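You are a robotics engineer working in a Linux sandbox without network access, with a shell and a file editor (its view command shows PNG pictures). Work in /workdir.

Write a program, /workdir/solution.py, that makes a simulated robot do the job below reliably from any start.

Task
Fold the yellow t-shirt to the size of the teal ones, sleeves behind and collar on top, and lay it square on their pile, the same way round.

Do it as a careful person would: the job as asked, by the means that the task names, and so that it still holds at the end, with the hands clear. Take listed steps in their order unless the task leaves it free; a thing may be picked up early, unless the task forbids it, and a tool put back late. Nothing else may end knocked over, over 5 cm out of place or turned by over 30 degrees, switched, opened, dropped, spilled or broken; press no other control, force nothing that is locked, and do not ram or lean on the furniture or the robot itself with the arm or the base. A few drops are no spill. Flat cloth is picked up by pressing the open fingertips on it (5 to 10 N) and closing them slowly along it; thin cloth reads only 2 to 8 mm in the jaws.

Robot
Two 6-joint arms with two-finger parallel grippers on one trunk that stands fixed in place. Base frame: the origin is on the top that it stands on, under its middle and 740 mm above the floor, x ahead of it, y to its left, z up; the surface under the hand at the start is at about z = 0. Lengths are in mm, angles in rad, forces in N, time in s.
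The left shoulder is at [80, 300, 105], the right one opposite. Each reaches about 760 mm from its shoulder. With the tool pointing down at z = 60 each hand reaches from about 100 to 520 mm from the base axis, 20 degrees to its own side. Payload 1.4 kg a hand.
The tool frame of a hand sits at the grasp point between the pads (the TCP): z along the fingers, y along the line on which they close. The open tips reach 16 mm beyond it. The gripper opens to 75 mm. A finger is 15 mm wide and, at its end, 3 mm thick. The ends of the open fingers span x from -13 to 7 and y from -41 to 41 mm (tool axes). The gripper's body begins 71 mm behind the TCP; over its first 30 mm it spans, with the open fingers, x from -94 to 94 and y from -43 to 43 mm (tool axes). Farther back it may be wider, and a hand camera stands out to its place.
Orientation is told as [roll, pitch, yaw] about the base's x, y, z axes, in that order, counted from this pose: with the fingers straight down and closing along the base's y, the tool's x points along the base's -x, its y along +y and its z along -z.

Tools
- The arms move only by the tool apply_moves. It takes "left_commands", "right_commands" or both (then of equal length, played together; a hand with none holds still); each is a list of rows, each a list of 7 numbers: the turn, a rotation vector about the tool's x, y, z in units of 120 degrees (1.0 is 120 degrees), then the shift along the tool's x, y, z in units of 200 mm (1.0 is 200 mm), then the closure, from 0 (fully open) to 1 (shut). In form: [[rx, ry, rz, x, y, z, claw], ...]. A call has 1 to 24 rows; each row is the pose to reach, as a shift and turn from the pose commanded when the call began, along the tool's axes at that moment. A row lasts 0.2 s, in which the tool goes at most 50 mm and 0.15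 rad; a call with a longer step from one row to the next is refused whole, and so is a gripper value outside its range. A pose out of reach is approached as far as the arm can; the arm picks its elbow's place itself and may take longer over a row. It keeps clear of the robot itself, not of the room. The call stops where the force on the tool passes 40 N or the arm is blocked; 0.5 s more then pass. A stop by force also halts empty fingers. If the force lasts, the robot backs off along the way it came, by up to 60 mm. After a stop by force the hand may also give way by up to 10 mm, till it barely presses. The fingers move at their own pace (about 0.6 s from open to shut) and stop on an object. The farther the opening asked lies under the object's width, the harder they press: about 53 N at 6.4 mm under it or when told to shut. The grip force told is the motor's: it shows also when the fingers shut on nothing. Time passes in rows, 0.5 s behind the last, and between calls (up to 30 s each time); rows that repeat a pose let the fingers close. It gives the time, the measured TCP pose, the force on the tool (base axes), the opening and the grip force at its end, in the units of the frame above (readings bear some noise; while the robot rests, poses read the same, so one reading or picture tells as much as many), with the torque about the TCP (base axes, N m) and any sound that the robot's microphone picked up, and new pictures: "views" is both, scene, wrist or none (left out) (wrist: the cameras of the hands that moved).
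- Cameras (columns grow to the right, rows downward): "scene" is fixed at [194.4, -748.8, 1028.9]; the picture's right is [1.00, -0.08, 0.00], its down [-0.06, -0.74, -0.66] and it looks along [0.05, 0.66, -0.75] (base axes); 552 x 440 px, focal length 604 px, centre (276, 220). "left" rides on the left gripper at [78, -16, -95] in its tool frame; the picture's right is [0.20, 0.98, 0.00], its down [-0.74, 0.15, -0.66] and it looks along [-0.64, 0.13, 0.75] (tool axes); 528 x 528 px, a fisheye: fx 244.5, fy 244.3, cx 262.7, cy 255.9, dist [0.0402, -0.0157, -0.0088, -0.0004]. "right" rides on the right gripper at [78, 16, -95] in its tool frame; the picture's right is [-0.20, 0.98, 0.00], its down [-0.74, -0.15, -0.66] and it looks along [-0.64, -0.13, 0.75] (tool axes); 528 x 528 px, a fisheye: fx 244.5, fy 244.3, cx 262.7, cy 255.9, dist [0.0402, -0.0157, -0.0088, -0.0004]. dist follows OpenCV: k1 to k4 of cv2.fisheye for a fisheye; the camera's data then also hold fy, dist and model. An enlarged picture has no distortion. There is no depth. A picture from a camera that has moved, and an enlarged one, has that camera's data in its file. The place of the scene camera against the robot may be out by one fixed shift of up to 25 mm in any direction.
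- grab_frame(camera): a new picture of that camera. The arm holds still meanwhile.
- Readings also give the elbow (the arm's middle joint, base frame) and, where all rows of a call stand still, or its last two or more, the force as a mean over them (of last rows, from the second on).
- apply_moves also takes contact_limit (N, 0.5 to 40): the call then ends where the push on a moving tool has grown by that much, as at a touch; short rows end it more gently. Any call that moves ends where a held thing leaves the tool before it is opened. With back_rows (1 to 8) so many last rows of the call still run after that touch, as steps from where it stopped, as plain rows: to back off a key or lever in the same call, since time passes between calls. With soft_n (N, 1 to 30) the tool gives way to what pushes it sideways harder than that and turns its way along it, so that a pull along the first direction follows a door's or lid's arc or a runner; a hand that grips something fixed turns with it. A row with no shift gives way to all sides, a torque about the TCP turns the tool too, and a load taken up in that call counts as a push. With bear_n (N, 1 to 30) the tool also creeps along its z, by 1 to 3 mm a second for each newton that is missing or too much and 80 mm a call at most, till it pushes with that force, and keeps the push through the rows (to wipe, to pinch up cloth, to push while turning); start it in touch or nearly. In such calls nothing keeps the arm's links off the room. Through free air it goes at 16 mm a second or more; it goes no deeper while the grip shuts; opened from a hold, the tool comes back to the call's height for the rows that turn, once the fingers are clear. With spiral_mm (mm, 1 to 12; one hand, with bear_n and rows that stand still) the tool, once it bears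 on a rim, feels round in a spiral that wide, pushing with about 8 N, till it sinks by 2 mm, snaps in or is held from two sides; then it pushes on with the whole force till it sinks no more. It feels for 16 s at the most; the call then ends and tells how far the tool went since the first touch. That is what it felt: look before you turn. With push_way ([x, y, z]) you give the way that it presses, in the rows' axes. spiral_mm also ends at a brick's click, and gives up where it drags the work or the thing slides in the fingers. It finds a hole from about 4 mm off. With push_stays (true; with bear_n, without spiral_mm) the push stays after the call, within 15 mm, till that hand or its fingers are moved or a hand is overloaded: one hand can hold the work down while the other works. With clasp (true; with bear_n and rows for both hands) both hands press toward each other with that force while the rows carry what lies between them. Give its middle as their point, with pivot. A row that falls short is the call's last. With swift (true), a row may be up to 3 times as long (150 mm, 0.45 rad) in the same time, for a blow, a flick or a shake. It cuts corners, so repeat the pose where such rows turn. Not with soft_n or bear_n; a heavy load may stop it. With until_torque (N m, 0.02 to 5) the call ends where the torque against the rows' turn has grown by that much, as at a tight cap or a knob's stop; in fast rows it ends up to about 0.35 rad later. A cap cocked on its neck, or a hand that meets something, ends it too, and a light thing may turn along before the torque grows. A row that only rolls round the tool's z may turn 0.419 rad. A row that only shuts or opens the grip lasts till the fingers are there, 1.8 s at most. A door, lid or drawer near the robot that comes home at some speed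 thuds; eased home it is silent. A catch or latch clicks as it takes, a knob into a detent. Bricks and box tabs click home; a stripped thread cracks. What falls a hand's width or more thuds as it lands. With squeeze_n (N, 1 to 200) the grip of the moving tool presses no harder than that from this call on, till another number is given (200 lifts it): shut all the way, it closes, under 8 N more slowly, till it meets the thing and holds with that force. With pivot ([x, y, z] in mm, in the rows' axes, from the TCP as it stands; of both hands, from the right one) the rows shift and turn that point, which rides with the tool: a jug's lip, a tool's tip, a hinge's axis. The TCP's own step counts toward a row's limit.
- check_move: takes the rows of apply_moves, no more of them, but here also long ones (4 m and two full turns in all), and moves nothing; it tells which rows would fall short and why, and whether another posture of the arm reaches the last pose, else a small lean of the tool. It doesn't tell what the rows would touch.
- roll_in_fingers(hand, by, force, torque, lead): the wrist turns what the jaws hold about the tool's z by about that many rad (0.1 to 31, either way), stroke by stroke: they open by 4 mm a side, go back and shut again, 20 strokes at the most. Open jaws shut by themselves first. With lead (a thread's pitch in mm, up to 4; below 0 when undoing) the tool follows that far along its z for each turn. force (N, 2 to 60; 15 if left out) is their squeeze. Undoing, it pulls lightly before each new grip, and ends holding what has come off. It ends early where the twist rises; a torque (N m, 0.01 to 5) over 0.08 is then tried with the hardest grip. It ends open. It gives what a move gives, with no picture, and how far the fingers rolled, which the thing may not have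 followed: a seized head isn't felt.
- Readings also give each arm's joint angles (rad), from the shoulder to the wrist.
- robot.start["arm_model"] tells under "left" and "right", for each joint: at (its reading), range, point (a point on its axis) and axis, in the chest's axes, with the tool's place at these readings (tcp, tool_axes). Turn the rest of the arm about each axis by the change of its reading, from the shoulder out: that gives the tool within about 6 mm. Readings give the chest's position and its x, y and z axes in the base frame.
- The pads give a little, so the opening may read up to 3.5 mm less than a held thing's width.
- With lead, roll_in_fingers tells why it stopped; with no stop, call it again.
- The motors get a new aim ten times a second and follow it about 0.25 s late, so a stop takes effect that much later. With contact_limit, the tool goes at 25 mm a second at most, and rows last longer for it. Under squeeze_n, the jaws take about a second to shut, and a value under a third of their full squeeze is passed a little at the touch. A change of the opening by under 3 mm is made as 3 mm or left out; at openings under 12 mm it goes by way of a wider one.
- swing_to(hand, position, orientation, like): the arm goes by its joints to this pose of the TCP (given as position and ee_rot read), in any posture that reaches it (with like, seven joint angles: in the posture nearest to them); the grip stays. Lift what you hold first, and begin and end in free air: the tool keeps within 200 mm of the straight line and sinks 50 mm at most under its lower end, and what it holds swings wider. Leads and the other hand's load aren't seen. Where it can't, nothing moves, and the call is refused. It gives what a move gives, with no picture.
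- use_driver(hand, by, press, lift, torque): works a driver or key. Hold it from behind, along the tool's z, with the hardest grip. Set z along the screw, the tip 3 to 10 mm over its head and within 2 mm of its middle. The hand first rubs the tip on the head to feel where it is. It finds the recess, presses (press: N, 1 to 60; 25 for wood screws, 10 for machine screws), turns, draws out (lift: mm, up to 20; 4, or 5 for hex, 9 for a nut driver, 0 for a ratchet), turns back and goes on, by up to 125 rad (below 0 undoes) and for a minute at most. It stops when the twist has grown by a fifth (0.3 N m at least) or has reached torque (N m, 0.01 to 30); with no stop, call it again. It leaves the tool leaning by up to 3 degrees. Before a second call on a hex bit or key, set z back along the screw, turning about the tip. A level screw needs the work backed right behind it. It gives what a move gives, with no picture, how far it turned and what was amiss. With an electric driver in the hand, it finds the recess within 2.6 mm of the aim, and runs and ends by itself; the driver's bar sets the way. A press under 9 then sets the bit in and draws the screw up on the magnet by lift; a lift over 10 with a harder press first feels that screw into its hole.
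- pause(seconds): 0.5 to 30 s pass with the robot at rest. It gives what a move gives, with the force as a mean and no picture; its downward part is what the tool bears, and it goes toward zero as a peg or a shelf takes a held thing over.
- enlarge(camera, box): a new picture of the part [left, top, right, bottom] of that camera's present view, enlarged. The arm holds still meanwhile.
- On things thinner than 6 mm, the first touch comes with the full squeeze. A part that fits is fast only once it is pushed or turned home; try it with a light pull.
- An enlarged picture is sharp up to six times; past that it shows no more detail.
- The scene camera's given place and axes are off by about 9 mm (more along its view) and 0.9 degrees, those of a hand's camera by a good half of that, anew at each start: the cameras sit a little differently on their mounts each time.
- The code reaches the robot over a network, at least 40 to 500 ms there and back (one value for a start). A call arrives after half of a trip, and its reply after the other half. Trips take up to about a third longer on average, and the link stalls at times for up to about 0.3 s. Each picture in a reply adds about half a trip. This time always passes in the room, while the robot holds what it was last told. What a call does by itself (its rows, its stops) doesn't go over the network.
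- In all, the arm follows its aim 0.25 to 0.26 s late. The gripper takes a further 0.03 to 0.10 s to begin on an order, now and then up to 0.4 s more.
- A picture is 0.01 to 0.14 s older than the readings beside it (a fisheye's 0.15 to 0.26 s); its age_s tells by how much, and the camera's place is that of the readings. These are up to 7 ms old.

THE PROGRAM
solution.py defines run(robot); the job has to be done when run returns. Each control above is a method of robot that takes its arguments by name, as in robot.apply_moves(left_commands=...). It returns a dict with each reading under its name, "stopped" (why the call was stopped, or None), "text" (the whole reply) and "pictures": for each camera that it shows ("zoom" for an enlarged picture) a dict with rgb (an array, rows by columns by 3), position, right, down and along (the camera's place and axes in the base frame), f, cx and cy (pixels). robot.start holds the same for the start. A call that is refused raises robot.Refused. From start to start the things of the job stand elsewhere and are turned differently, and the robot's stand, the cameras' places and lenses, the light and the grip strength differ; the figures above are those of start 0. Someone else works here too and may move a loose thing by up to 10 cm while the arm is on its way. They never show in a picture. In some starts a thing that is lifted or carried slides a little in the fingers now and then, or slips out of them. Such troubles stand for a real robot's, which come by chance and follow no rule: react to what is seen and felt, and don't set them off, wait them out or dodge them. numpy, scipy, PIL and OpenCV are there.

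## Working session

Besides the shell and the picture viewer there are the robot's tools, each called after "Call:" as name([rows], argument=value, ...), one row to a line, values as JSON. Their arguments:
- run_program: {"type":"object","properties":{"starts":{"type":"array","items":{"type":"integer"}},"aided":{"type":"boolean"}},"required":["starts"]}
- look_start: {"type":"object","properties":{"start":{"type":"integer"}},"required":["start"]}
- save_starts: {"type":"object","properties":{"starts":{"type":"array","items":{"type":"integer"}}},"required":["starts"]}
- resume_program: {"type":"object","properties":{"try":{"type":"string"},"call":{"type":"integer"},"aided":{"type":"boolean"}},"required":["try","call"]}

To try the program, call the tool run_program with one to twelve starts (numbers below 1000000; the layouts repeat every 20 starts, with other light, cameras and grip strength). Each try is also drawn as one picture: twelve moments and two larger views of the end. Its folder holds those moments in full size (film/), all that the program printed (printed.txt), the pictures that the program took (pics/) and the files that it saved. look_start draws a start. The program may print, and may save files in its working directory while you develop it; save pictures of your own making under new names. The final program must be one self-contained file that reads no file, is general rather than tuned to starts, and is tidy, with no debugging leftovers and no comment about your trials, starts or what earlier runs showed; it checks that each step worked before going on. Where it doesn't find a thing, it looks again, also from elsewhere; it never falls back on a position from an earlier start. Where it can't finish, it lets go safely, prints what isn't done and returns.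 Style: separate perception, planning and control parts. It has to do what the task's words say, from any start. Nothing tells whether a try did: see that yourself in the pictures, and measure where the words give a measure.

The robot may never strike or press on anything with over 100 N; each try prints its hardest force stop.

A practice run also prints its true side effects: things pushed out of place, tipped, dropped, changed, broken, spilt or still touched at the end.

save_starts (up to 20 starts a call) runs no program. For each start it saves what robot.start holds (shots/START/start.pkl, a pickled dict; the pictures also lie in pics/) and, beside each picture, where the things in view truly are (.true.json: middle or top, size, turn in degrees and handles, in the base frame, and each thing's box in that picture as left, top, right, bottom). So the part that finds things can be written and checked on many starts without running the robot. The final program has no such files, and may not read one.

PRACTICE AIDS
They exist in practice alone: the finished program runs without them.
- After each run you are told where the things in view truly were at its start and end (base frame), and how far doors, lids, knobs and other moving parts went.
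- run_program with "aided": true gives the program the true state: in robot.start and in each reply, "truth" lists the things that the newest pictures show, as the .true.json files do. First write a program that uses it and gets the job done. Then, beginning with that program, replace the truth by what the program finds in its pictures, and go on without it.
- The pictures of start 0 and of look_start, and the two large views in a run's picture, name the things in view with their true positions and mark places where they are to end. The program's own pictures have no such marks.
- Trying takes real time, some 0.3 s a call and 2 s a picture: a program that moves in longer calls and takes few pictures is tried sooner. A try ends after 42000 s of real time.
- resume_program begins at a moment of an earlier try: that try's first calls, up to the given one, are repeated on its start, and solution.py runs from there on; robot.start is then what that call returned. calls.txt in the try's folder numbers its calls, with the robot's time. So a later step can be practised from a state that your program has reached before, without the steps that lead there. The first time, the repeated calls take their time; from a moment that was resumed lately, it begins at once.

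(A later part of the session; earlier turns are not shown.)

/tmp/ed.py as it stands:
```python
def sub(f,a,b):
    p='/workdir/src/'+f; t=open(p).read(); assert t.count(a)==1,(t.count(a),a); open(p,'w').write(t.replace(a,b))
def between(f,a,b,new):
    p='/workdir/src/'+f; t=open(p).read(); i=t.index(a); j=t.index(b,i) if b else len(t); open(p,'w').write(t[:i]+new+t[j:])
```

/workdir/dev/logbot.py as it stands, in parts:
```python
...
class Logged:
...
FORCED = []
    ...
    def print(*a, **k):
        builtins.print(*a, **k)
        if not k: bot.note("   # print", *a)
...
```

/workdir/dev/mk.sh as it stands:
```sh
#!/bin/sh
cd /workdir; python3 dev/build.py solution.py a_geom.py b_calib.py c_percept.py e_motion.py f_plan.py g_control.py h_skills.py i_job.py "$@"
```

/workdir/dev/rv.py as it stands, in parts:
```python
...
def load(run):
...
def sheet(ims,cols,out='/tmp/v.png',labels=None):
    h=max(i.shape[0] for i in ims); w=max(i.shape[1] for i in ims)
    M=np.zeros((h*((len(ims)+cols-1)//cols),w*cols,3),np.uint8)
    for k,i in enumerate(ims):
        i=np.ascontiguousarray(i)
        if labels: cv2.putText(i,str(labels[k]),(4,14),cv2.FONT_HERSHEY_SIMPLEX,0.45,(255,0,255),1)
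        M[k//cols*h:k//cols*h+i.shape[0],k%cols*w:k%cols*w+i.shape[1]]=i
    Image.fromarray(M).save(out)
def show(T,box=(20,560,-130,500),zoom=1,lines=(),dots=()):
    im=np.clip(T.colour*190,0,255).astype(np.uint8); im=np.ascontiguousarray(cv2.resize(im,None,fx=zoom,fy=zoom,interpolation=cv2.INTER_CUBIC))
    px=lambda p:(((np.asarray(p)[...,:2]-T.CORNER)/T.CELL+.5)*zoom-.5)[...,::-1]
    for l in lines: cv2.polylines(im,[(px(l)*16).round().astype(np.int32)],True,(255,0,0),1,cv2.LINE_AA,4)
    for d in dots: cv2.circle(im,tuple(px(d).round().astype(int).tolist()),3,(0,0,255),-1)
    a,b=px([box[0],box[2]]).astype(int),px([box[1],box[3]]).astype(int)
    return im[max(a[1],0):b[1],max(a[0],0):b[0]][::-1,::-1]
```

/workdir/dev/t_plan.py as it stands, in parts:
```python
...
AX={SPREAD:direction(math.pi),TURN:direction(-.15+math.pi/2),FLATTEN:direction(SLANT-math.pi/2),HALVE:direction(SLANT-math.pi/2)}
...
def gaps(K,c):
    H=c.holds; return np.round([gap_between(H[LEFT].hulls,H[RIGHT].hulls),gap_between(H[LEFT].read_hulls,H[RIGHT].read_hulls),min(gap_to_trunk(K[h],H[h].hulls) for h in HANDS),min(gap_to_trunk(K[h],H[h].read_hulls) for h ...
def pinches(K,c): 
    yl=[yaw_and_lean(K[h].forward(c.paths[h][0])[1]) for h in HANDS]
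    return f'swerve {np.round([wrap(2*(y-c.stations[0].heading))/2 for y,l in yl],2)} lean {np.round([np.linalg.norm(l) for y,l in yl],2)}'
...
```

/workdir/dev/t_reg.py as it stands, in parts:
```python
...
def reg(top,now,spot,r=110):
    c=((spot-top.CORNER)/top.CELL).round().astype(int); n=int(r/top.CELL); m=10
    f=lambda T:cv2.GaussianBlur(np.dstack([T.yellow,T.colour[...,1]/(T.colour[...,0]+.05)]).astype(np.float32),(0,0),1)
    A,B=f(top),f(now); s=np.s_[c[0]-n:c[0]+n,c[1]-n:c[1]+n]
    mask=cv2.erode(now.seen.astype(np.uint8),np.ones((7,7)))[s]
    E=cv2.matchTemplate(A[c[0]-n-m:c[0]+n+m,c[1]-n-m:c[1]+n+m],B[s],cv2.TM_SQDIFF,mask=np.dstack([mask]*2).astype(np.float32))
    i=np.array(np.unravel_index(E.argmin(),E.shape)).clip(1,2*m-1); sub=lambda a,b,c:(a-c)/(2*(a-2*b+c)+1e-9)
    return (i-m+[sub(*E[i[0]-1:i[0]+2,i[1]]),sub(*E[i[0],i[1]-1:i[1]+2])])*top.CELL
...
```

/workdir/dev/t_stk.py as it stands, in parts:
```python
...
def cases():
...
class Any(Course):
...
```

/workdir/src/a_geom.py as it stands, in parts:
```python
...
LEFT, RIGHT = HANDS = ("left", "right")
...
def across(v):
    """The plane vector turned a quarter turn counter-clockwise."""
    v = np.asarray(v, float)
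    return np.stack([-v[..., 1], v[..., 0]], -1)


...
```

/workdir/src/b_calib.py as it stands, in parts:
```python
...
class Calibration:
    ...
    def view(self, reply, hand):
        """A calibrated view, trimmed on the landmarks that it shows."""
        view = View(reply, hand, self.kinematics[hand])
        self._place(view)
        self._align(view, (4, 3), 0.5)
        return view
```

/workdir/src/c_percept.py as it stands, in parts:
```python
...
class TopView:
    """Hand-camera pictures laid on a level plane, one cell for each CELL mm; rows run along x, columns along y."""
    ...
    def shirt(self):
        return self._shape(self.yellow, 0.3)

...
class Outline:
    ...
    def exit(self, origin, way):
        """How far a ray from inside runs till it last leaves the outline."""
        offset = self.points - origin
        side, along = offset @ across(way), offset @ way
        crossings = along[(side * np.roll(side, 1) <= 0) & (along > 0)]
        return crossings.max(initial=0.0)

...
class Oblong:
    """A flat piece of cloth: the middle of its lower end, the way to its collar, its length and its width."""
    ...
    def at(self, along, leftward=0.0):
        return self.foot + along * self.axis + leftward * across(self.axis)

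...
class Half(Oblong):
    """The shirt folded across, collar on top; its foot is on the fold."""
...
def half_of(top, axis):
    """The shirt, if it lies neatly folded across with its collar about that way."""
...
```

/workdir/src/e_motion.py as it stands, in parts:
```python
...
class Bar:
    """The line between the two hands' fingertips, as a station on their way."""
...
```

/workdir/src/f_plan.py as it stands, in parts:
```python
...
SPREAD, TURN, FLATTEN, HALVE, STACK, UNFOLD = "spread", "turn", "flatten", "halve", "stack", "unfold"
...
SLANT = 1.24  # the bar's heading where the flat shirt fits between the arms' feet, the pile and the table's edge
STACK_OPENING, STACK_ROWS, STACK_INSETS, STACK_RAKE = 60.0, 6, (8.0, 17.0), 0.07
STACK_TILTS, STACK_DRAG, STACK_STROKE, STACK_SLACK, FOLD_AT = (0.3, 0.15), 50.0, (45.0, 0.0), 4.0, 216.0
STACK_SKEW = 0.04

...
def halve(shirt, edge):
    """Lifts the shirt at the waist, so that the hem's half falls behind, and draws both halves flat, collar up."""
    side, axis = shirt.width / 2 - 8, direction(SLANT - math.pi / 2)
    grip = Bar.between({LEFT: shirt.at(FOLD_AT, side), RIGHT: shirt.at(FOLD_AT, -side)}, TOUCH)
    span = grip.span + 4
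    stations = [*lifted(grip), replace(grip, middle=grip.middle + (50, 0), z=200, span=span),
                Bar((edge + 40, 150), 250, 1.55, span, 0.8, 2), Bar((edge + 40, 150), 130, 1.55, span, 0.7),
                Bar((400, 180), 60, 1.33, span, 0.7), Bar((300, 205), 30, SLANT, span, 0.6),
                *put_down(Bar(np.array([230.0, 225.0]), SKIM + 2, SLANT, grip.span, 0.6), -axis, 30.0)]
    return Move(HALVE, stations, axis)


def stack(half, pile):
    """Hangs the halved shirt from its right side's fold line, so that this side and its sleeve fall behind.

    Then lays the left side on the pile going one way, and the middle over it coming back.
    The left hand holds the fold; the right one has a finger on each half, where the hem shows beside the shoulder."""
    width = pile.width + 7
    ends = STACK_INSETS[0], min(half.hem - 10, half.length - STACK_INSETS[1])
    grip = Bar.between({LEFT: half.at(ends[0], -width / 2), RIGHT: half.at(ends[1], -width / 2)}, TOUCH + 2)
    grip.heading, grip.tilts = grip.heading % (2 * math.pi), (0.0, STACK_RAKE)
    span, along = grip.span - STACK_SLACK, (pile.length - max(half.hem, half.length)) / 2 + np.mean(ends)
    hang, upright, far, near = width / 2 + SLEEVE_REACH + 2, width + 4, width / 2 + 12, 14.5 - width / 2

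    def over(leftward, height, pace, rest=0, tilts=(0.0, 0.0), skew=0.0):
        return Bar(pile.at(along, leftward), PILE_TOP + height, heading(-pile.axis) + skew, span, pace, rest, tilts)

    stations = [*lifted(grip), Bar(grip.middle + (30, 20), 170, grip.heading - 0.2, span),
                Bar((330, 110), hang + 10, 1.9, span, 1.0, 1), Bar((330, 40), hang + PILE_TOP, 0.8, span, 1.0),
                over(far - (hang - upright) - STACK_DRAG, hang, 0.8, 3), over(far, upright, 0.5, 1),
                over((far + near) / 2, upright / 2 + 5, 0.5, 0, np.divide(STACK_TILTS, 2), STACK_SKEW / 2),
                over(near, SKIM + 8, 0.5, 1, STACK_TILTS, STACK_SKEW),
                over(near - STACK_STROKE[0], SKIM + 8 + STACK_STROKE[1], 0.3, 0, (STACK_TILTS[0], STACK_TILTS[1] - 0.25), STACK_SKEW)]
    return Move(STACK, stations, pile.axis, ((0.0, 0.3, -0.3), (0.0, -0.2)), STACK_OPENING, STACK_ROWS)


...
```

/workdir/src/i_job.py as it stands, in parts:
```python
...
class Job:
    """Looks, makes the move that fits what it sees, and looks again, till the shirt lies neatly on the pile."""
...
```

View /tmp/v.png

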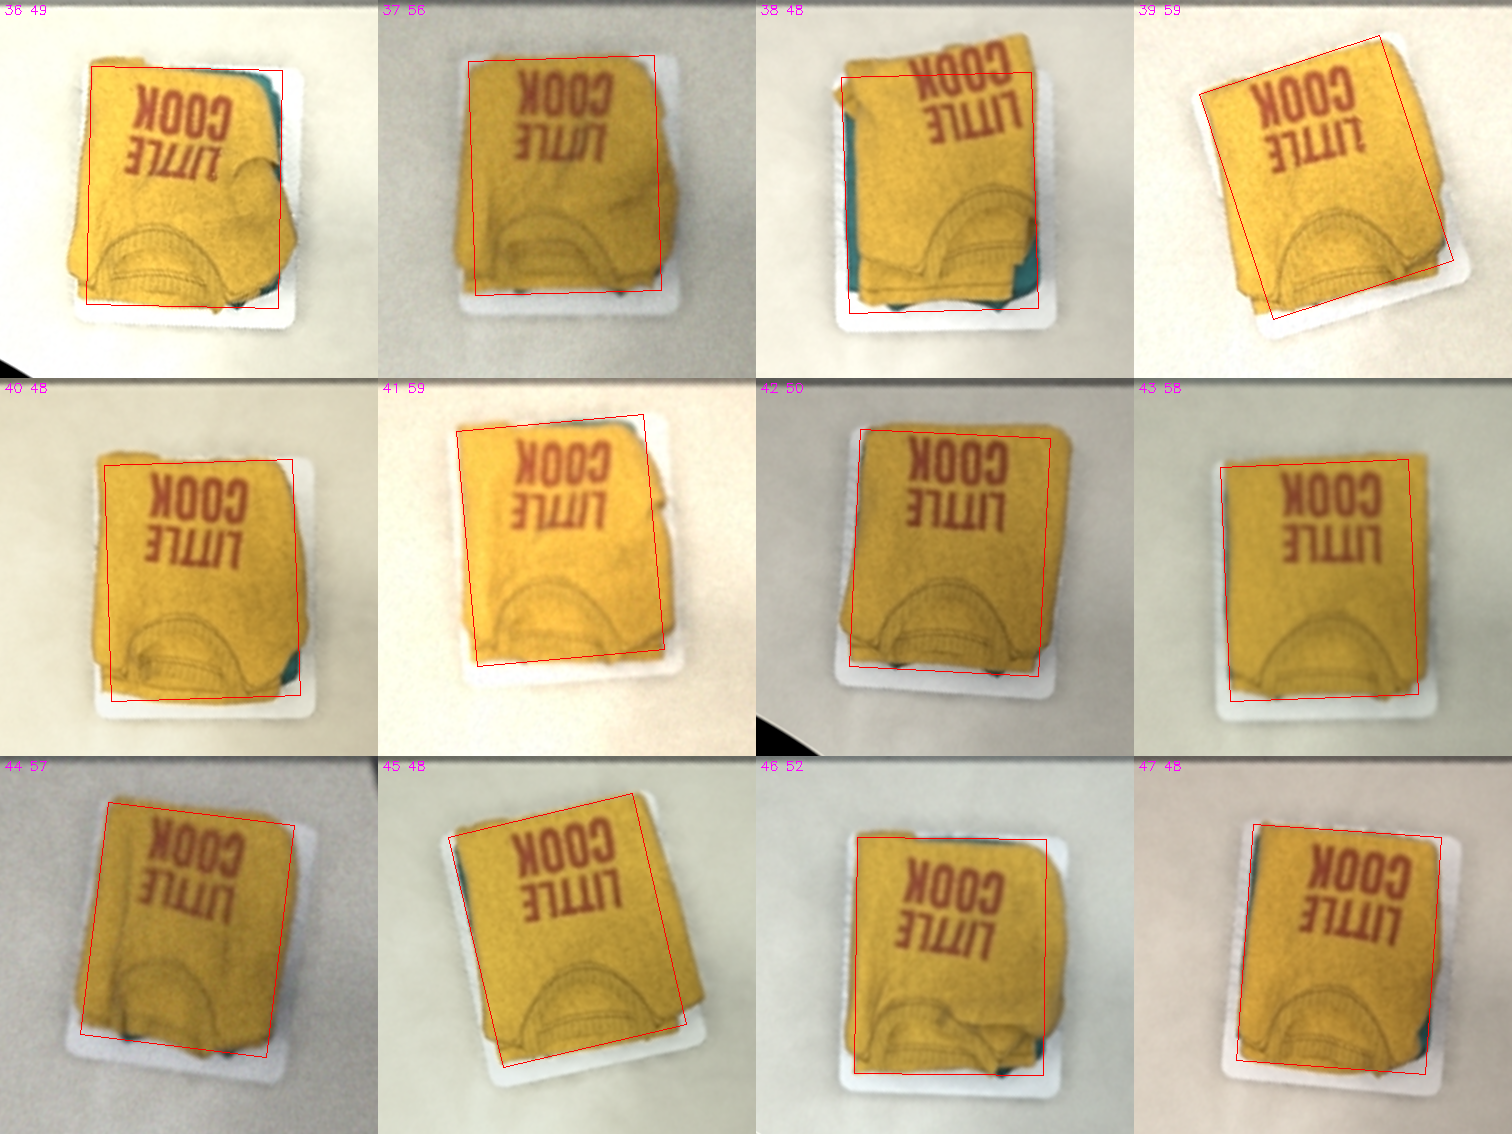

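```bash
cd /workdir/dev; cat > t_x.py <<'E'
from rv import *
for d in sorted(glob.glob('/workdir/runs/01[013]_start*'),key=lambda d:int(d.split('start')[-1])%20):
    e,edge=pickle.load(open(d+'/calibration.pkl','rb')); n=int(d.split('start')[-1])
    if n%20 in (16,17,18,19,0,1): print(n,edge.round(3),'R',np.degrees(e[RIGHT][:6]).round(1),e[RIGHT][6:9].round(),e[RIGHT][11:14].round(),'L',np.degrees(e[LEFT][:6]).round(1))
E
python3 t_x.py; grep -n -A22 "step stack" ../runs/013_start38/log.txt | cut -c1-260 | tail -22
```

```text
20 [510.27   0.  ] R [-0.5  2.4 -0.9 -0.7 -1.3  0.7] [ 8. -0.  2.] [-3.  5.  1.] L [-0.1  3.  -1.4  2.  -0.9 -2.5]
40 [509.8   0. ] R [-0.5  2.6 -1.1 -0.7 -1.3  0.3] [6. 0. 3.] [-1. -2. -1.] L [-0.1  3.  -1.5  2.  -0.9 -2.5]
41 [510.71   0.  ] R [-0.   2.3 -1.2 -3.9  0.3  3.4] [-7. -0.  4.] [-1. -1. -3.] L [ 0.5  2.  -1.7 -3.   1.7 -0.1]
21 [509.86   0.  ] R [-0.1  2.4 -1.2 -4.   0.3  4.2] [-6. -1.  4.] [ 3.  2. -2.] L [ 0.5  2.1 -1.5 -3.2  1.6 -0. ]
16 [509.4   0. ] R [-0.5  2.  -0.9 -0.8 -0.8 -4. ] [6. 4. 2.] [ 2. -0.  5.] L [-0.1  2.8 -1.5 -1.3  0.1 -2.3]
36 [510.11   0.  ] R [-0.4  2.  -0.8 -0.9 -0.8 -4. ] [6. 4. 3.] [-5.  2.  6.] L [-0.   2.8 -1.5 -1.3  0.2 -2. ]
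17 [510.07  -0.  ] R [-0.2  2.7 -1.  -0.1 -0.8 -3. ] [11.  2.  2.] [ 3.  3. -0.] L [ 0.1  2.3 -1.5  0.4  0.5 -1.1]
37 [510.06  -0.  ] R [-0.1  2.8 -1.  -0.1 -0.7 -2.6] [10.  2.  2.] [ 1.  3. -4.] L [ 0.1  2.3 -1.4  0.3  0.6 -0.9]
38 [510.05  -0.  ] R [-0.4  2.4 -0.9  2.7 -0.5 -3.4] [20.  3.  1.] [ 1. -1. -5.] L [ 0.8  2.3 -1.3  1.3  1.3  2.9]
18 [509.68   0.  ] R [-0.2  2.4 -0.7  2.5 -0.6 -3.2] [21.  3.  1.] [ 0. -0.  2.] L [ 0.6  2.3 -1.4  1.5  1.3  2.9]
19 [510.35   0.  ] R [ 0.5  2.4 -0.8 -2.3  1.3  2.9] [ 2. -0.  2.] [-2. -3.  6.] L [ 0.8  2.8 -1.5 -2.2  3.1 -0.5]
39 [510.15   0.  ] R [ 0.4  2.5 -1.1 -2.1  1.3  2.9] [ 1. -0.  2.] [-3.  0.  2.] L [ 0.8  2.7 -1.5 -2.3  3.1 -0.4]
85:   # step stack cost 1.3 gap 60/54 l [184. 148.] swerve 0.30 r [360.  84.] swerve 0.00
86-41 apply_moves rows 8 t=142.7 real 7/1453 | l [168.6, 132.0, 70.8] F[2.0, 0.3, 1.2] w59.7 g0.1 | r [361.8, 98.0, 69.3] F[-3.4, -2.9, -2.5] w60.4 g0.0   
87-   # at l tip [184. 146.  54.] err [-1. -2.  5.] w 59.7 r tip [366.  88.  52.] err [6. 4. 2.] w 60.4
88-42 apply_moves rows 18 t=147.6 real 99/1552 | l [169.6, 121.9, 24.1] F[-0.5, -1.9, 5.9] w4.2 g52.0 | r [350.1, 82.8, 26.1] F[-0.4, -0.9, 9.8] w4.1 g15.5   
89-   # at l tip [184. 137.   6.] err [ 11. -24.  13.] w 4.2 r tip [355.  73.   8.] err [ 0. -1. 26.] w 4.1
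90-43 apply_moves rows 15 t=151.4 real 111/1663 | l [296.0, 204.4, 339.2] F[0.2, -2.0, -1.4] w4.0 g51.4 | r [351.3, 18.9, 344.5] F[-8.0, -4.7, -11.3] w3.9 g13.3   
91-   # at l tip [302. 197. 321.] err [ 1.  1. -2.] w 4.0 r tip [358.  25. 321.] err [-2.  2. -1.] w 3.9
92-44 apply_moves rows 17 t=155.6 real 112/1775 | l [410.0, -83.9, 382.9] F[6.9, -4.9, 6.8] w3.9 g51.0 | r [211.9, -95.6, 387.8] F[0.4, -1.2, -2.4] w3.7 g13.7   
93-   # at l tip [411. -90. 360.] err [-3.  2. -4.] w 3.9 r tip [232. -98. 363.] err [ 1. -0. -1.] w 3.7
94-45 apply_moves rows 11 t=158.6 real 85/1860 | l [421.2, -266.4, 249.0] F[-2.9, 3.4, -2.6] w3.7 g52.2 | r [233.0, -277.8, 254.0] F[1.2, 0.8, 1.0] w3.7 g12.6   
95-   # at l tip [ 419. -271.  229.] err [-1.  2. -4.] w 3.7 r tip [ 239. -279.  234.] err [ 2. -0.  2.] w 3.7
96-46 apply_moves rows 13 t=162.0 real 132/1992 | l [423.4, -102.9, 89.4] F[3.1, -3.4, 1.2] w3.6 g52.4 | r [215.8, -87.6, 86.6] F[0.3, -2.9, -0.5] w3.7 g12.2   
97-   # at l tip [ 415. -102.   70.] err [ 1. -7.  4.] w 3.6 r tip [ 234. -110.   68.] err [ 3. -2.  2.] w 3.7
98-47 apply_moves rows 14 t=166.3 real 86/2078 | l [444.0, 93.4, 317.0] F[-0.6, 0.1, 0.0] w16.6 g0.1 | r [308.6, -105.5, 334.9] F[0.5, 0.2, -0.5] w17.7 g0.1   
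99-48 apply_moves rows 14 t=169.9 real 11/2089 | l [362.5, 263.0, 516.1] F[0.8, -0.3, 1.3] w0.0 g40.1 | r [351.8, -213.1, 515.3] F[-0.4, 1.0, -3.1] w0.0 g40.1   
100-   # at l tip [385. 263. 498.] err [ 1. -2. -1.] w 0.0 r tip [ 372. -204.  492.] err [ 1.  0. -1.] w 0.0
101-   # final 48 ["its edges are off the pile's", "its size is not the pile's", 'a part of it sticks out', 'its collar is out of place']
102-   # print Not done: the shirt is on the pile, but its edges are off the pile's and its size is not the pile's and a part of it sticks out and its collar is out of place.
103-49 grab_frame rows 0 t=None real 2/2091   taken
104-   # print sim 49 calls, real 2091
```

```bash
cd /workdir/dev; ls -d ../runs/*_start18; grep -A12 "step stack" ../runs/010_start18/log.txt | cut -c1-240 | head -30
```

```text
../runs/010_start18
   # step stack cost 1.2 gap 37 l [193. 153.] swerve 0.30 r [373.  80.] swerve -0.00
32 apply_moves rows 23 t=119.7 real 19/1714 | l [180.4, 138.3, 67.9] F[-0.1, 0.9, 0.6] w49.6 g0.1 | r [371.9, 100.1, 72.2] F[6.8, 9.2, 2.6] w50.0 g0.0   
   # at l tip [194. 152.  51.] err [ 1. -2.  2.] w 49.6 r tip [379.  87.  52.] err [6. 7. 3.] w 50.0
33 apply_moves rows 15 t=124.6 real 119/1833 | l [179.9, 130.2, 23.8] F[-1.1, -0.1, 7.4] w3.8 g51.7 | r [365.4, 96.3, 26.2] F[-0.9, -0.2, 6.0] w4.2 g15.1   
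   # at l tip [193. 145.   6.] err [ 12. -22.  14.] w 3.8 r tip [373.  82.   6.] err [ 9.  9. 25.] w 4.2
34 apply_moves rows 15 t=128.4 real 128/1962 | l [292.6, 209.3, 336.9] F[-1.5, -1.4, -4.0] w3.6 g52.3 | r [349.1, 19.8, 343.3] F[0.3, 1.4, 1.2] w4.0 g14.3   
   # at l tip [297. 201. 318.] err [-2.  1. -3.] w 3.6 r tip [359.  22. 318.] err [-2.  2. -4.] w 4.0
35 apply_moves rows 17 t=132.6 real 128/2089 | l [406.3, -53.8, 381.6] F[-2.2, 2.0, -3.3] w2.9 g52.2 | r [207.1, -67.4, 390.8] F[0.5, 2.0, -0.4] w3.8 g13.3   
   # at l tip [407. -58. 359.] err [-5.  1. -4.] w 2.9 r tip [225. -67. 362.] err [ 3.  0. -1.] w 3.8
36 apply_moves rows 12 t=135.8 real 95/2184 | l [419.5, -257.2, 231.9] F[-6.1, 8.0, -5.0] w2.9 g51.8 | r [228.2, -263.6, 234.8] F[3.1, 3.1, 5.1] w3.8 g13.5   
   # at l tip [ 417. -260.  211.] err [-3. -1. -1.] w 2.9 r tip [ 233. -265.  214.] err [4. 1. 1.] w 3.8
37 apply_moves rows 12 t=139.0 real 147/2331 | l [420.1, -106.2, 88.5] F[1.7, -2.8, 2.2] w2.9 g52.2 | r [209.3, -91.5, 82.2] F[-0.8, -7.3, -3.4] w3.8 g13.3   
   # at l tip [ 412. -105.   70.] err [-2. -5.  4.] w 2.9 r tip [ 224. -110.   66.] err [ 1. -3. -0.] w 3.8
```

```bash
cd /workdir/dev; for d in ../runs/013_start*; do echo -n "${d##*start}: "; grep -A8 "step stack" $d/log.txt | grep apply_moves | sed -n '2,4p' | sed -E 's/.*\| l .*\] (w[0-9.]+ g[0-9.]+) \| r .*\] (w[0-9.]+ g[0-9.]+).*/L \1 R \2 |/' | tr '\n' ' '; echo; done; for d in ../runs/013_start*; do echo -n "${d##*start}: "; grep -A4 -E "step (halve|flatten)" $d/log.txt | grep apply_moves | sed -n '2p;4p' | sed -E 's/.*\| l .*\] (w[0-9.]+ g[0-9.]+) \| r .*\] (w[0-9.]+ g[0-9.]+).*/L \1 R \2 |/' | tr '\n' ' '; echo; done
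```

```text
36: L w4.6 g17.0 R w4.6 g56.2 | L w4.2 g14.7 R w4.2 g56.1 | L w3.8 g12.2 R w4.2 g56.0 | 
37: L w4.8 g60.0 R w4.4 g59.5 | L w4.4 g59.6 R w4.2 g59.8 | L w4.2 g60.2 R w4.0 g60.1 | 
38: L w4.2 g52.0 R w4.1 g15.5 | L w4.0 g51.4 R w3.9 g13.3 | L w3.9 g51.0 R w3.7 g13.7 | 
39: L w4.1 g55.0 R w4.5 g55.2 | L w3.9 g54.7 R w4.3 g54.5 | L w3.8 g54.8 R w4.3 g54.7 | 
40: L w5.2 g53.4 R w4.3 g52.7 | L w5.0 g53.0 R w4.1 g53.4 | L w4.8 g53.7 R w3.9 g53.3 | 
41: L w4.3 g56.1 R w7.0 g34.6 | L w3.9 g56.0 R w6.6 g31.6 | L w3.9 g56.2 R w6.2 g29.1 | 
42: L w3.6 g54.8 R w6.0 g13.1 | L w3.4 g54.0 R w4.3 g53.7 | L w3.1 g53.4 R w3.8 g54.3 | 
43: L w4.1 g57.3 R w6.1 g10.2 | L w3.9 g57.7 R w5.7 g8.1 | L w3.6 g55.3 R w3.3 g56.9 | 
44: L w5.2 g41.9 R w7.4 g7.9 | L w4.8 g40.1 R w4.4 g58.9 | L w4.4 g38.5 R w4.1 g58.5 | 
45: L w2.7 g55.0 R w4.5 g44.5 | L w2.5 g55.1 R w4.3 g42.7 | L w2.3 g54.9 R w4.2 g42.1 | 
46: L w3.3 g59.4 R w7.7 g6.1 | L w2.9 g58.7 R w4.2 g52.4 | L w2.6 g58.9 R w4.2 g51.3 | 
47: L w3.4 g45.4 R w7.6 g9.9 | L w3.2 g44.4 R w4.4 g55.1 | L w2.8 g42.8 R w4.2 g54.8 | 
36: L w3.0 g56.5 R w4.2 g7.2 | L w4.2 g16.8 R w1.5 g38.2 | 
37: L w5.1 g8.3 R w4.8 g10.3 | L w3.0 g22.2 R w3.8 g12.7 | 
38: L w4.5 g6.6 R w2.9 g51.7 | L w3.1 g39.7 R w3.9 g6.3 | 
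39: L w3.6 g55.2 R w3.2 g12.0 | L w1.7 g55.1 R w3.8 g20.3 | 
40: L w5.0 g6.4 R w5.9 g6.7 | L w2.7 g49.3 R w2.7 g35.7 | 
41: L w2.7 g56.2 R w4.7 g7.6 | L w2.3 g36.5 R w4.3 g12.2 | 
42: L w5.8 g6.2 R w2.9 g53.2 | L w2.9 g54.4 R w3.1 g39.5 | 
43: L w2.9 g57.0 R w3.1 g57.3 | L w1.9 g44.5 R w2.7 g46.6 | 
44: L w6.3 g6.8 R w3.0 g59.1 | L w3.0 g37.0 R w2.2 g58.2 | 
45: L w2.7 g54.9 R w6.0 g7.4 | L w2.6 g55.1 R w3.0 g41.5 | 
46: L w4.6 g7.2 R w5.3 g7.9 | L w3.3 g59.3 R w2.9 g18.8 | 
47: L w2.8 g54.9 R w4.4 g10.4 | L w2.8 g54.8 R w2.2 g54.8 | 
```

```bash
cd /workdir/dev; cat > t_x.py <<'E'
from t_reg import *
ims=[];L=[]
for run in sys.argv[1:]:
    R,K,C=load(run); t=open(f'/workdir/runs/{run}/log.txt').read()
    m=re.search(r'# overview (\d+)[^\n]*Half.*?# step stack[^\n]*? l \[(.*?)\] swerve (\S+) r \[(.*?)\].*?\n(\d+) apply',t,re.S)
    V=lambda s:np.array(list(map(float,s.split())))[:2]
    top=TopView([C.view(R[int(m.group(1))],h) for h in HANDS],3.); ax=AX[HALVE]; M=np.c_[ax,-across(ax)]
    v=C.view(R[int(m.group(5))],RIGHT); now=TopView([v],3.); g=V(m.group(4)); d=reg(top,now,g); print(run,(d@M).round(1),re.search(r'Half\(.*',m.group(0)).group(0)[-100:])
    box=(g[0]-120,g[0]+90,g[1]-100,g[1]+130); ac=across(ax)
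    ims+=[show(top,box,2,dots=[g+24*ac,g-24*ac]),show(now,box,2,dots=[g+24*ac,g-24*ac])]; L+=[run+' top',run+' hover']
sheet(ims,4,labels=L)
E
python3 t_x.py 010_start18 013_start38 013_start42 013_start43 013_start45 013_start46
```

```text
010_start18 [ 4.9 -0. ] 94, -0.34]), length=np.float64(212.52608981571825), width=312.0, hem=np.float64(218.16768559840045))
013_start38 [ 9.9 -1.1] .94, -0.34]), length=np.float64(211.84105972770675), width=314.0, hem=np.float64(219.8943245219948))
013_start42 [ 1.4 -0.1] .95, -0.32]), length=np.float64(211.3566948669789), width=318.0, hem=np.float64(220.21623672802275))
013_start43 [1.4 1. ] .94, -0.35]), length=np.float64(214.93582564422815), width=312.0, hem=np.float64(212.8190809724107))
013_start45 [5.6 1.2] 94, -0.33]), length=np.float64(214.27418643585625), width=322.0, hem=np.float64(220.68737352320895))
013_start46 [3.1 0.1] .96, -0.28]), length=np.float64(215.28590745369073), width=310.0, hem=np.float64(221.3238664114607))
```

View /tmp/v.png

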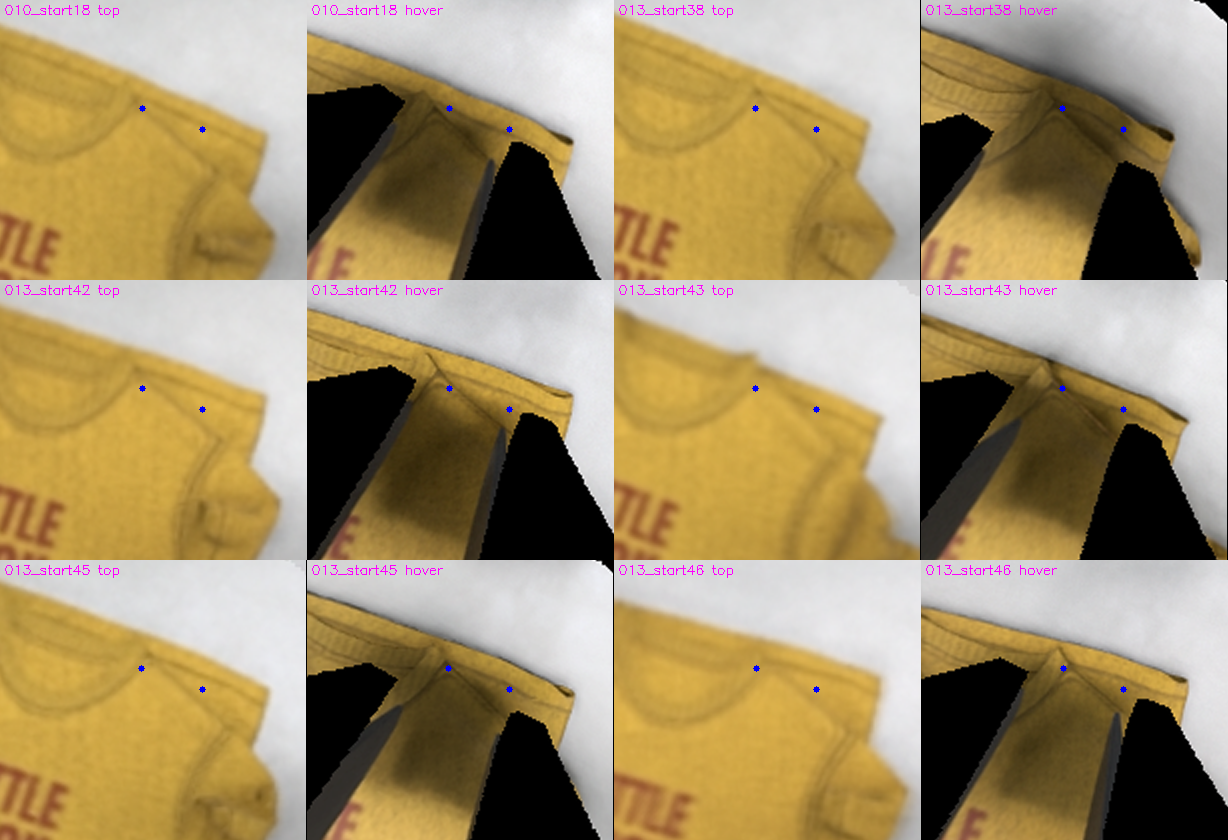

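```bash
cd /workdir/dev; cat > t_x.py <<'E'
from t_reg import *
V=lambda s:np.array(list(map(float,s.split())))[:2]
def one(run):
    R,K,C=load(run); t=open(f'/workdir/runs/{run}/log.txt').read()
    m=re.search(r'# overview (\d+)[^\n]*Oblong(?:(?!# overview).)*?# step halve[^\n]*? l \[(.*?)\] swerve (\S+) r \[(.*?)\].*?\n(\d+) apply[^\n]*\n[^\n]*l tip \[(.*?)\][^\n]*r tip \[(.*?)\][^\n]*\n[^\n]*\n[^\n]*l tip \[(.*?)\][^\n]*r tip \[(.*?)\].*?# overview (\d+)',t,re.S)
    if not m or int(m.group(5)) not in R: return run
    top=TopView([C.view(R[int(m.group(1))],h) for h in HANDS],3.); ax=AX[HALVE]; M=np.c_[ax,-across(ax)]; out=[]
    for h,g,hv,pr in zip(HANDS,(m.group(2),m.group(4)),m.group(6,7),m.group(8,9)):
        now=TopView([C.view(R[int(m.group(5))],h)],3.); d=reg(top,now,V(g))
        out+=[d@M,(V(hv)-V(g))@M,(V(pr)-V(g))@M]
    T=TopView([C.view(R[int(m.group(10))],h) for h in HANDS],3.); H=half_of(T,ax)
    res=H and (round(H.length),round(T.shirt.exit(H.at(0,100),H.axis)),round(H.hem))
    return f'{run} L view {out[0].round(1)} hov {out[1].round()} press {out[2].round()} | R view {out[3].round(1)} hov {out[4].round()} press {out[5].round()} | {res}'
from multiprocessing import Pool
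with Pool(2) as P: print(*P.map(one,[d.split('/')[-1] for d in sorted(glob.glob('/workdir/runs/01[13]_start*'))]),sep='\n')
E
python3 t_x.py
```

```text
011_start24 L view [-2.8  2.8] hov [3. 1.] press [ 1. -0.] | R view [0.2 8.9] hov [ 1. -0.] press [ 1. -1.] | (212, 212, 214)
011_start25 L view [-2.9  2.1] hov [2. 3.] press [0. 1.] | R view [-0.4  6.2] hov [2. 2.] press [ 1. -3.] | (216, 220, 205)
011_start26 L view [-5.5  6.7] hov [ 0. -2.] press [ 1. -1.] | R view [-7.2  7.4] hov [ 2. -2.] press [ 1. -0.] | (216, 214, 219)
011_start27 L view [3.6 0.2] hov [-0. -1.] press [-0. -1.] | R view [-7.8  6. ] hov [1. 2.] press [ 2. -1.] | (216, 214, 217)
011_start28 L view [-1.  3.] hov [1. 3.] press [1. 1.] | R view [-6.3  8.5] hov [1. 1.] press [ 3. -1.] | (216, 218, 214)
011_start29 L view [3.1 1.6] hov [ 0. -2.] press [-0. -1.] | R view [-2.9  5.7] hov [0. 0.] press [ 1. -1.] | (215, 220, 214)
011_start30 L view [3.8 0.1] hov [0. 0.] press [-1.  0.] | R view [2.8 3.8] hov [0. 0.] press [ 1. -0.] | (210, 222, 229)
011_start31 L view [0.1 3.4] hov [ 1. -4.] press [-1. -1.] | R view [7.8 8.5] hov [-2. -2.] press [0. 0.] | (217, 213, 210)
011_start32 L view [0.6 0. ] hov [0. 0.] press [-1. -1.] | R view [-1.   9.5] hov [ 1. -0.] press [ 2. -1.] | (214, 219, 218)
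011_start33 L view [-1.3  2.2] hov [ 2. -1.] press [ 1. -0.] | R view [4.5 9.7] hov [1. 3.] press [ 2. -1.] | (213, 213, 215)
011_start34 L view [-0.9  2.1] hov [ 1. -1.] press [0. 0.] | R view [-1.1  4.8] hov [ 1. -4.] press [ 1. -0.] | (214, 222, 221)
011_start35 L view [-0.3  3.1] hov [-1. -2.] press [ 1. -1.] | R view [0.5 7.5] hov [-1.  0.] press [ 1. -3.] | None
013_start36 L view [-2.2  2.4] hov [ 4. -3.] press [ 0. -2.] | R view [-2.6  7.3] hov [2. 2.] press [-2. -0.] | (213, 226, 219)
013_start37 L view [3.4 2. ] hov [-1. -2.] press [-0. -1.] | R view [-1.3  5.4] hov [-1.  1.] press [-2. -0.] | (213, 214, 215)
013_start38 L view [1.3 0.2] hov [1. 1.] press [0. 0.] | R view [-2.4  2.5] hov [-1. -2.] press [-0. -1.] | (212, 224, 220)
013_start39 L view [-2.8  2.4] hov [2. 0.] press [ 2. -1.] | R view [-0.5  6.1] hov [1. 1.] press [ 2. -1.] | (213, 213, 215)
013_start40 L view [2.3 0.2] hov [0. 0.] press [-1. -1.] | R view [-2.6  5.7] hov [ 1. -0.] press [ 2. -1.] | (212, 224, 222)
013_start41 L view [-4.8  3.6] hov [-2.  2.] press [ 2. -2.] | R view [-1.   6.5] hov [0. 3.] press [ 1. -0.] | (215, 214, 217)
013_start42 L view [0.2 0.5] hov [4. 2.] press [0. 0.] | R view [-5.4  6.5] hov [-3.  1.] press [ 1. -1.] | (211, 216, 220)
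013_start43 L view [-1.2  2.3] hov [1. 2.] press [ 3. -1.] | R view [-1.2  8.2] hov [ 1. -0.] press [ 1. -0.] | (215, 213, 213)
013_start44 L view [-2.1  2.6] hov [-1. -2.] press [-1. -2.] | R view [-0.5  9.7] hov [1. 2.] press [0. 0.] | (213, 213, 214)
013_start45 L view [-5.   1.6] hov [ 2. -1.] press [ 3. -0.] | R view [-3.1  6.1] hov [ 1. -1.] press [ 2. -2.] | (214, 221, 221)
013_start46 L view [-1.8  5.4] hov [-2. -0.] press [ 0. -2.] | R view [-4.2  8. ] hov [2. 2.] press [ 1. -0.] | (215, 215, 221)
013_start47 L view [2.1 2.4] hov [ 3. -0.] press [ 3. -0.] | R view [-6.7  6.9] hov [0. 1.] press [ 2. -1.] | (214, 221, 219)
```

```bash
cd /workdir/dev; cp -r ../src ../src_old7; cat > /tmp/e.py <<'E'
exec(open('/tmp/ed.py').read())
sub('f_plan.py','''STACK_OPENING, STACK_ROWS, STACK_INSETS, STACK_RAKE = 60.0, 6, (8.0, 17.0), 0.07
STACK_TILTS, STACK_DRAG, STACK_STROKE, STACK_SLACK, FOLD_AT = (0.3, 0.15), 50.0, (45.0, 0.0), 4.0, 216.0
STACK_SKEW = 0.04''','''STACK_OPENING, STACK_ROWS, STACK_INSETS, STACK_RAKE = 48.0, 6, (8.0, 27.0), 0.07
STACK_TILTS, STACK_DRAG, STACK_STROKE, STACK_SLACK, FOLD_AT = (0.3, 0.15), 50.0, (45.0, 5.0), 1.0, 216.0
STACK_SKEW, STACK_OUT = 0.04, (0.0, 3.0)''')
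sub('f_plan.py','width = pile.width + 7\n','width = pile.width + 5\n')
sub('f_plan.py','{LEFT: half.at(ends[0], -width / 2), RIGHT: half.at(ends[1], -width / 2)}','{LEFT: half.at(ends[0], -width / 2 - STACK_OUT[0]), RIGHT: half.at(ends[1], -width / 2 - STACK_OUT[1])}')
sub('f_plan.py','width + 4, width / 2 + 12, 14.5 - width / 2','width, width / 2 + 8, 10.5 - width / 2')
E
python3 /tmp/e.py; cat > t_x.py <<'E'
from t_stk import *
from multiprocessing import Pool
def two(a):
    n,K,half,pile=a; out=n
    for sh in ((0,0),(15,-8),(25,-15)):
        h=replace(half,foot=half.foot+sh); mv=stack(h,pile)
        c=Any(K,mv.stations,pile,mv.swerves); out+=f' | c{c.cost:.1f} {gaps(K,c)[1:]} {pinches(K,c)}'
    return out.replace('swerve ','').replace('lean ','')
with Pool(2) as P: print(*P.map(two,list(cases())[::2]),sep='\n')
E
time python3 t_x.py
```

```text
12 | c5.4 [13. 20. 24.] [0. 0.] [0.55 0.17] | c3.6 [22. 30. 36.] [-0.  0.] [0.6  0.17] | c3.8 [22. 41. 46.] [0. 0.] [0.6  0.17]
15 | c1.5 [36. 30. 29.] [ 0. -0.] [0.55 0.17] | c1.6 [42. 35. 32.] [ 0. -0.] [0.6  0.17] | c1.6 [40. 35. 32.] [-0.  0.] [0.6  0.12]
17 | c1.4 [36. 28. 31.] [ 0. -0.] [0.55 0.12] | c1.5 [43. 36. 36.] [-0.  0.] [0.6  0.12] | c1.5 [43. 36. 36.] [-0.  0.] [0.6  0.12]
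19 | c1.0 [36. 27. 27.] [-0. -0.] [0.55 0.09] | c1.1 [41. 27. 29.] [-0. -0.] [0.6  0.09] | c1.1 [42. 27. 29.] [0. 0.] [0.6  0.09]
22 | c3.4 [36. 27. 27.] [-0. -0.] [0.55 0.09] | c2.7 [33. 33. 37.] [-0. -0.] [0.6  0.12] | c2.7 [33. 45. 47.] [0. 0.] [0.6  0.12]
24 | c2.3 [39. 30. 34.] [-0.  0.] [0.6  0.09] | c2.3 [38. 37. 43.] [-0.  0.] [0.6  0.07] | c2.3 [38. 48. 54.] [-0.  0.] [0.6  0.07]
27 | c1.7 [39. 28. 28.] [0. 0.] [0.55 0.07] | c1.6 [44. 38. 36.] [ 0. -0.] [0.6  0.07] | c1.6 [44. 38. 36.] [0. 0.] [0.6  0.07]
29 | c1.9 [31. 25. 28.] [0. 0.] [0.55 0.17] | c1.9 [31. 38. 42.] [0. 0.] [0.6  0.17] | c1.9 [31. 48. 45.] [0. 0.] [0.6  0.12]
31 | c8.7 [35. 26. 30.] [ 0.3 -0. ] [0.55 0.21] | c8.6 [35. 30. 33.] [ 0.3 -0. ] [0.55 0.21] | c8.6 [34. 30. 33.] [0.3 0. ] [0.55 0.17]
33 | c1.2 [38. 30. 31.] [0.3 0. ] [0.55 0.17] | c1.6 [42. 35. 33.] [ 0. -0.] [0.6  0.12] | c1.6 [42. 36. 33.] [0. 0.] [0.6  0.12]
real	0m48.462s
user	1m10.183s
sys	0m5.752s
```

```bash
cd /workdir/dev; cat > /tmp/e.py <<'E'
exec(open('/tmp/ed.py').read())
sub('f_plan.py','Bar((300, 205), 30, SLANT, span, 0.6)','Bar((310, 200), 30, SLANT, span, 0.6)')
sub('f_plan.py','np.array([230.0, 225.0])','np.array([245.0, 217.0])')
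E
python3 /tmp/e.py; cat > e8.py <<'E'


VARIANTS = {48 + k: dict(STACK_INSETS=(8.0, inset), STACK_OUT=(0.0, out)) for k, (_, inset, out) in enumerate(
    itertools.product(range(3), (24.0, 30.0), (0.0, 6.0)))}


def experiment(bot, wrap_method):
    Job.ROUNDS, Job.ROUNDS_TO_REFOLD = 13, 6
    FORCED.append("it is a test")
E
./mk.sh dev/logbot.py dev/e8.py; cat f7.py; time python3 fake.py 8 f7.py 2>&1 | tail -20
```

```text
import importlib, types
sys.path.insert(0,'/workdir/dev')
from t_st import load, stages, TopView as RealTop
R,K,C=load('009_start3'); st=stages('009_start3')
T=lambda k,hands=S.HANDS,**o:RealTop([C.view(R[k],h) for h in hands],**o)
tops={k:T(v,z=0 if k=='heap' else 3,strict=k=='heap') for k,v in st.items()}
pile=T(13,['right'],z=48); final=T(46,['right'],z=65)
S.Calibration.add_fingertips=lambda *a:None
def solve(s,*a): s.table_edge=np.array([510.,0]); return 1
S.Calibration.solve=solve; S.View=lambda *a:None; S.Calibration.view=lambda *a:None
R6,_,C6=load('009_start6'); bad=RealTop([C6.view(R6[stages('009_start6')['half']],h) for h in S.HANDS],z=3)
seq=[tops[k] for k in ("heap","spread","turn","flatten")]+([bad] if n%2 else [tops["half"]])+[tops[k] for k in ("spread","turn","flatten","half")]*2
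class Hov: change_since=lambda *a:0
state={'hover':False}
old=S.Skills.hover
def hover(*a): state['hover']=True; return old(*a)
S.Skills.hover=hover
def TV(views,z=0,strict=False):
    if state['hover']: state['hover']=False; return Hov()
    return pile if z==48 else final if z==65 else seq.pop(0)
S.TopView=TV
if len(sys.argv)>3:
    k=int(sys.argv[3]); oldr=Fake.rep; cnt=[0]
    def rep(s):
        r=oldr(s); cnt[0]+=1
        if cnt[0]==k: r['stopped']='test stop'
        return r
    Fake.rep=rep
   # at l tip [385. 325. 137.] err [ 0. -0.  0.] w 36.0 r tip [303.  39. 137.] err [ 0. -0.  0.] w 36.0
113 check_move rows 22 t=353.0 | l [383.4, 324.8, 153.4]  | r [302.5, 40.2, 154.4] 
   # step halve cost 0.1 gap 66/63 l [385. 325.] swerve 0.00 r [303.  39.] swerve 0.00
114  rows 8 t=355.4 | l [382.5, 324.9, 63.6]  | r [300.9, 39.8, 65.1]    @@ gap 72 pole 204 tipz 47 pile 155 limit 0.00
   # at l tip [385. 325.  47.] err [ 0. -0.  0.] w 36.0 r tip [304.  39.  47.] err [ 0. -0.  0.] w 36.0
115  rows 14 t=359.0 | l [375.5, 327.9, 6.2]  | r [298.0, 39.6, 2.4]    @@ gap 67 pole 209 tipz -20 pile 146 limit 0.00
   # at l tip [379. 328. -10.] err [ 0. -0.  0.] w 3 r tip [302.  39. -16.] err [ 0. -0.  0.] w 3
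116  rows 16 t=363.0 | l [550.2, 300.7, 262.6]  | r [542.1, -3.5, 260.8]    @@ gap 72 pole 209 tipz 2 pile 150 limit 0.00
   # at l tip [553. 300. 250.] err [ 0. -0.  0.] w 3 r tip [547.  -1. 250.] err [ 0. -0.  0.] w 3
117  rows 18 t=367.4 | l [290.5, 357.7, 26.0]  | r [193.5, 77.5, 29.0]    @@ gap 66 pole 96 tipz 9 pile 117 limit 0.00
   # at l tip [293. 357.   9.] err [ 0. -0.  0.] w 3 r tip [197.  77.   9.] err [ 0. -0.  0.] w 3
118  rows 13 t=370.8 | l [364.5, 350.3, 242.4]  | r [295.6, 33.5, 254.5]    @@ gap 66 pole 69 tipz 9 pile 264 limit 0.00
119  rows 12 t=374.0 | l [361.4, 264.0, 516.9]  | r [351.0, -213.7, 517.0]    @@ gap 226 pole 166 tipz 267 pile 263 limit 0.00
   # at l tip [376. 262. 508.] err [ 0. -0.  0.] w 3 r tip [ 365. -209.  508.] err [ 0. -0.  0.] w 3
   # pile Oblong(foot=array([ 414.23, -172.15]), axis=array([-1.  , -0.04]), length=np.float64(212.48511072203522), width=np.float64(170.10957261232315))
120  rows 7 t=376.2 | l [383.1, 261.6, 626.9]  | r [372.4, -212.0, 627.0]    @@ gap 374 pole 263 tipz 508 pile 428 limit 0.00
   # at l tip [400. 260. 625.] err [ 0. -0.  0.] w 36.0 r tip [ 389. -207.  625.] err [ 0. -0.  0.] w 36.0
   # print Not done: the shirt is not folded on the pile, as too many moves went wrong.
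121 grab_frame rows 0 t=376.2 | l [383.1, 261.6, 626.9]  | r [372.4, -212.0, 627.0] 
   # print sim 121 calls, real 59
real	1m5.740s
user	0m57.677s
sys	0m0.470s
```

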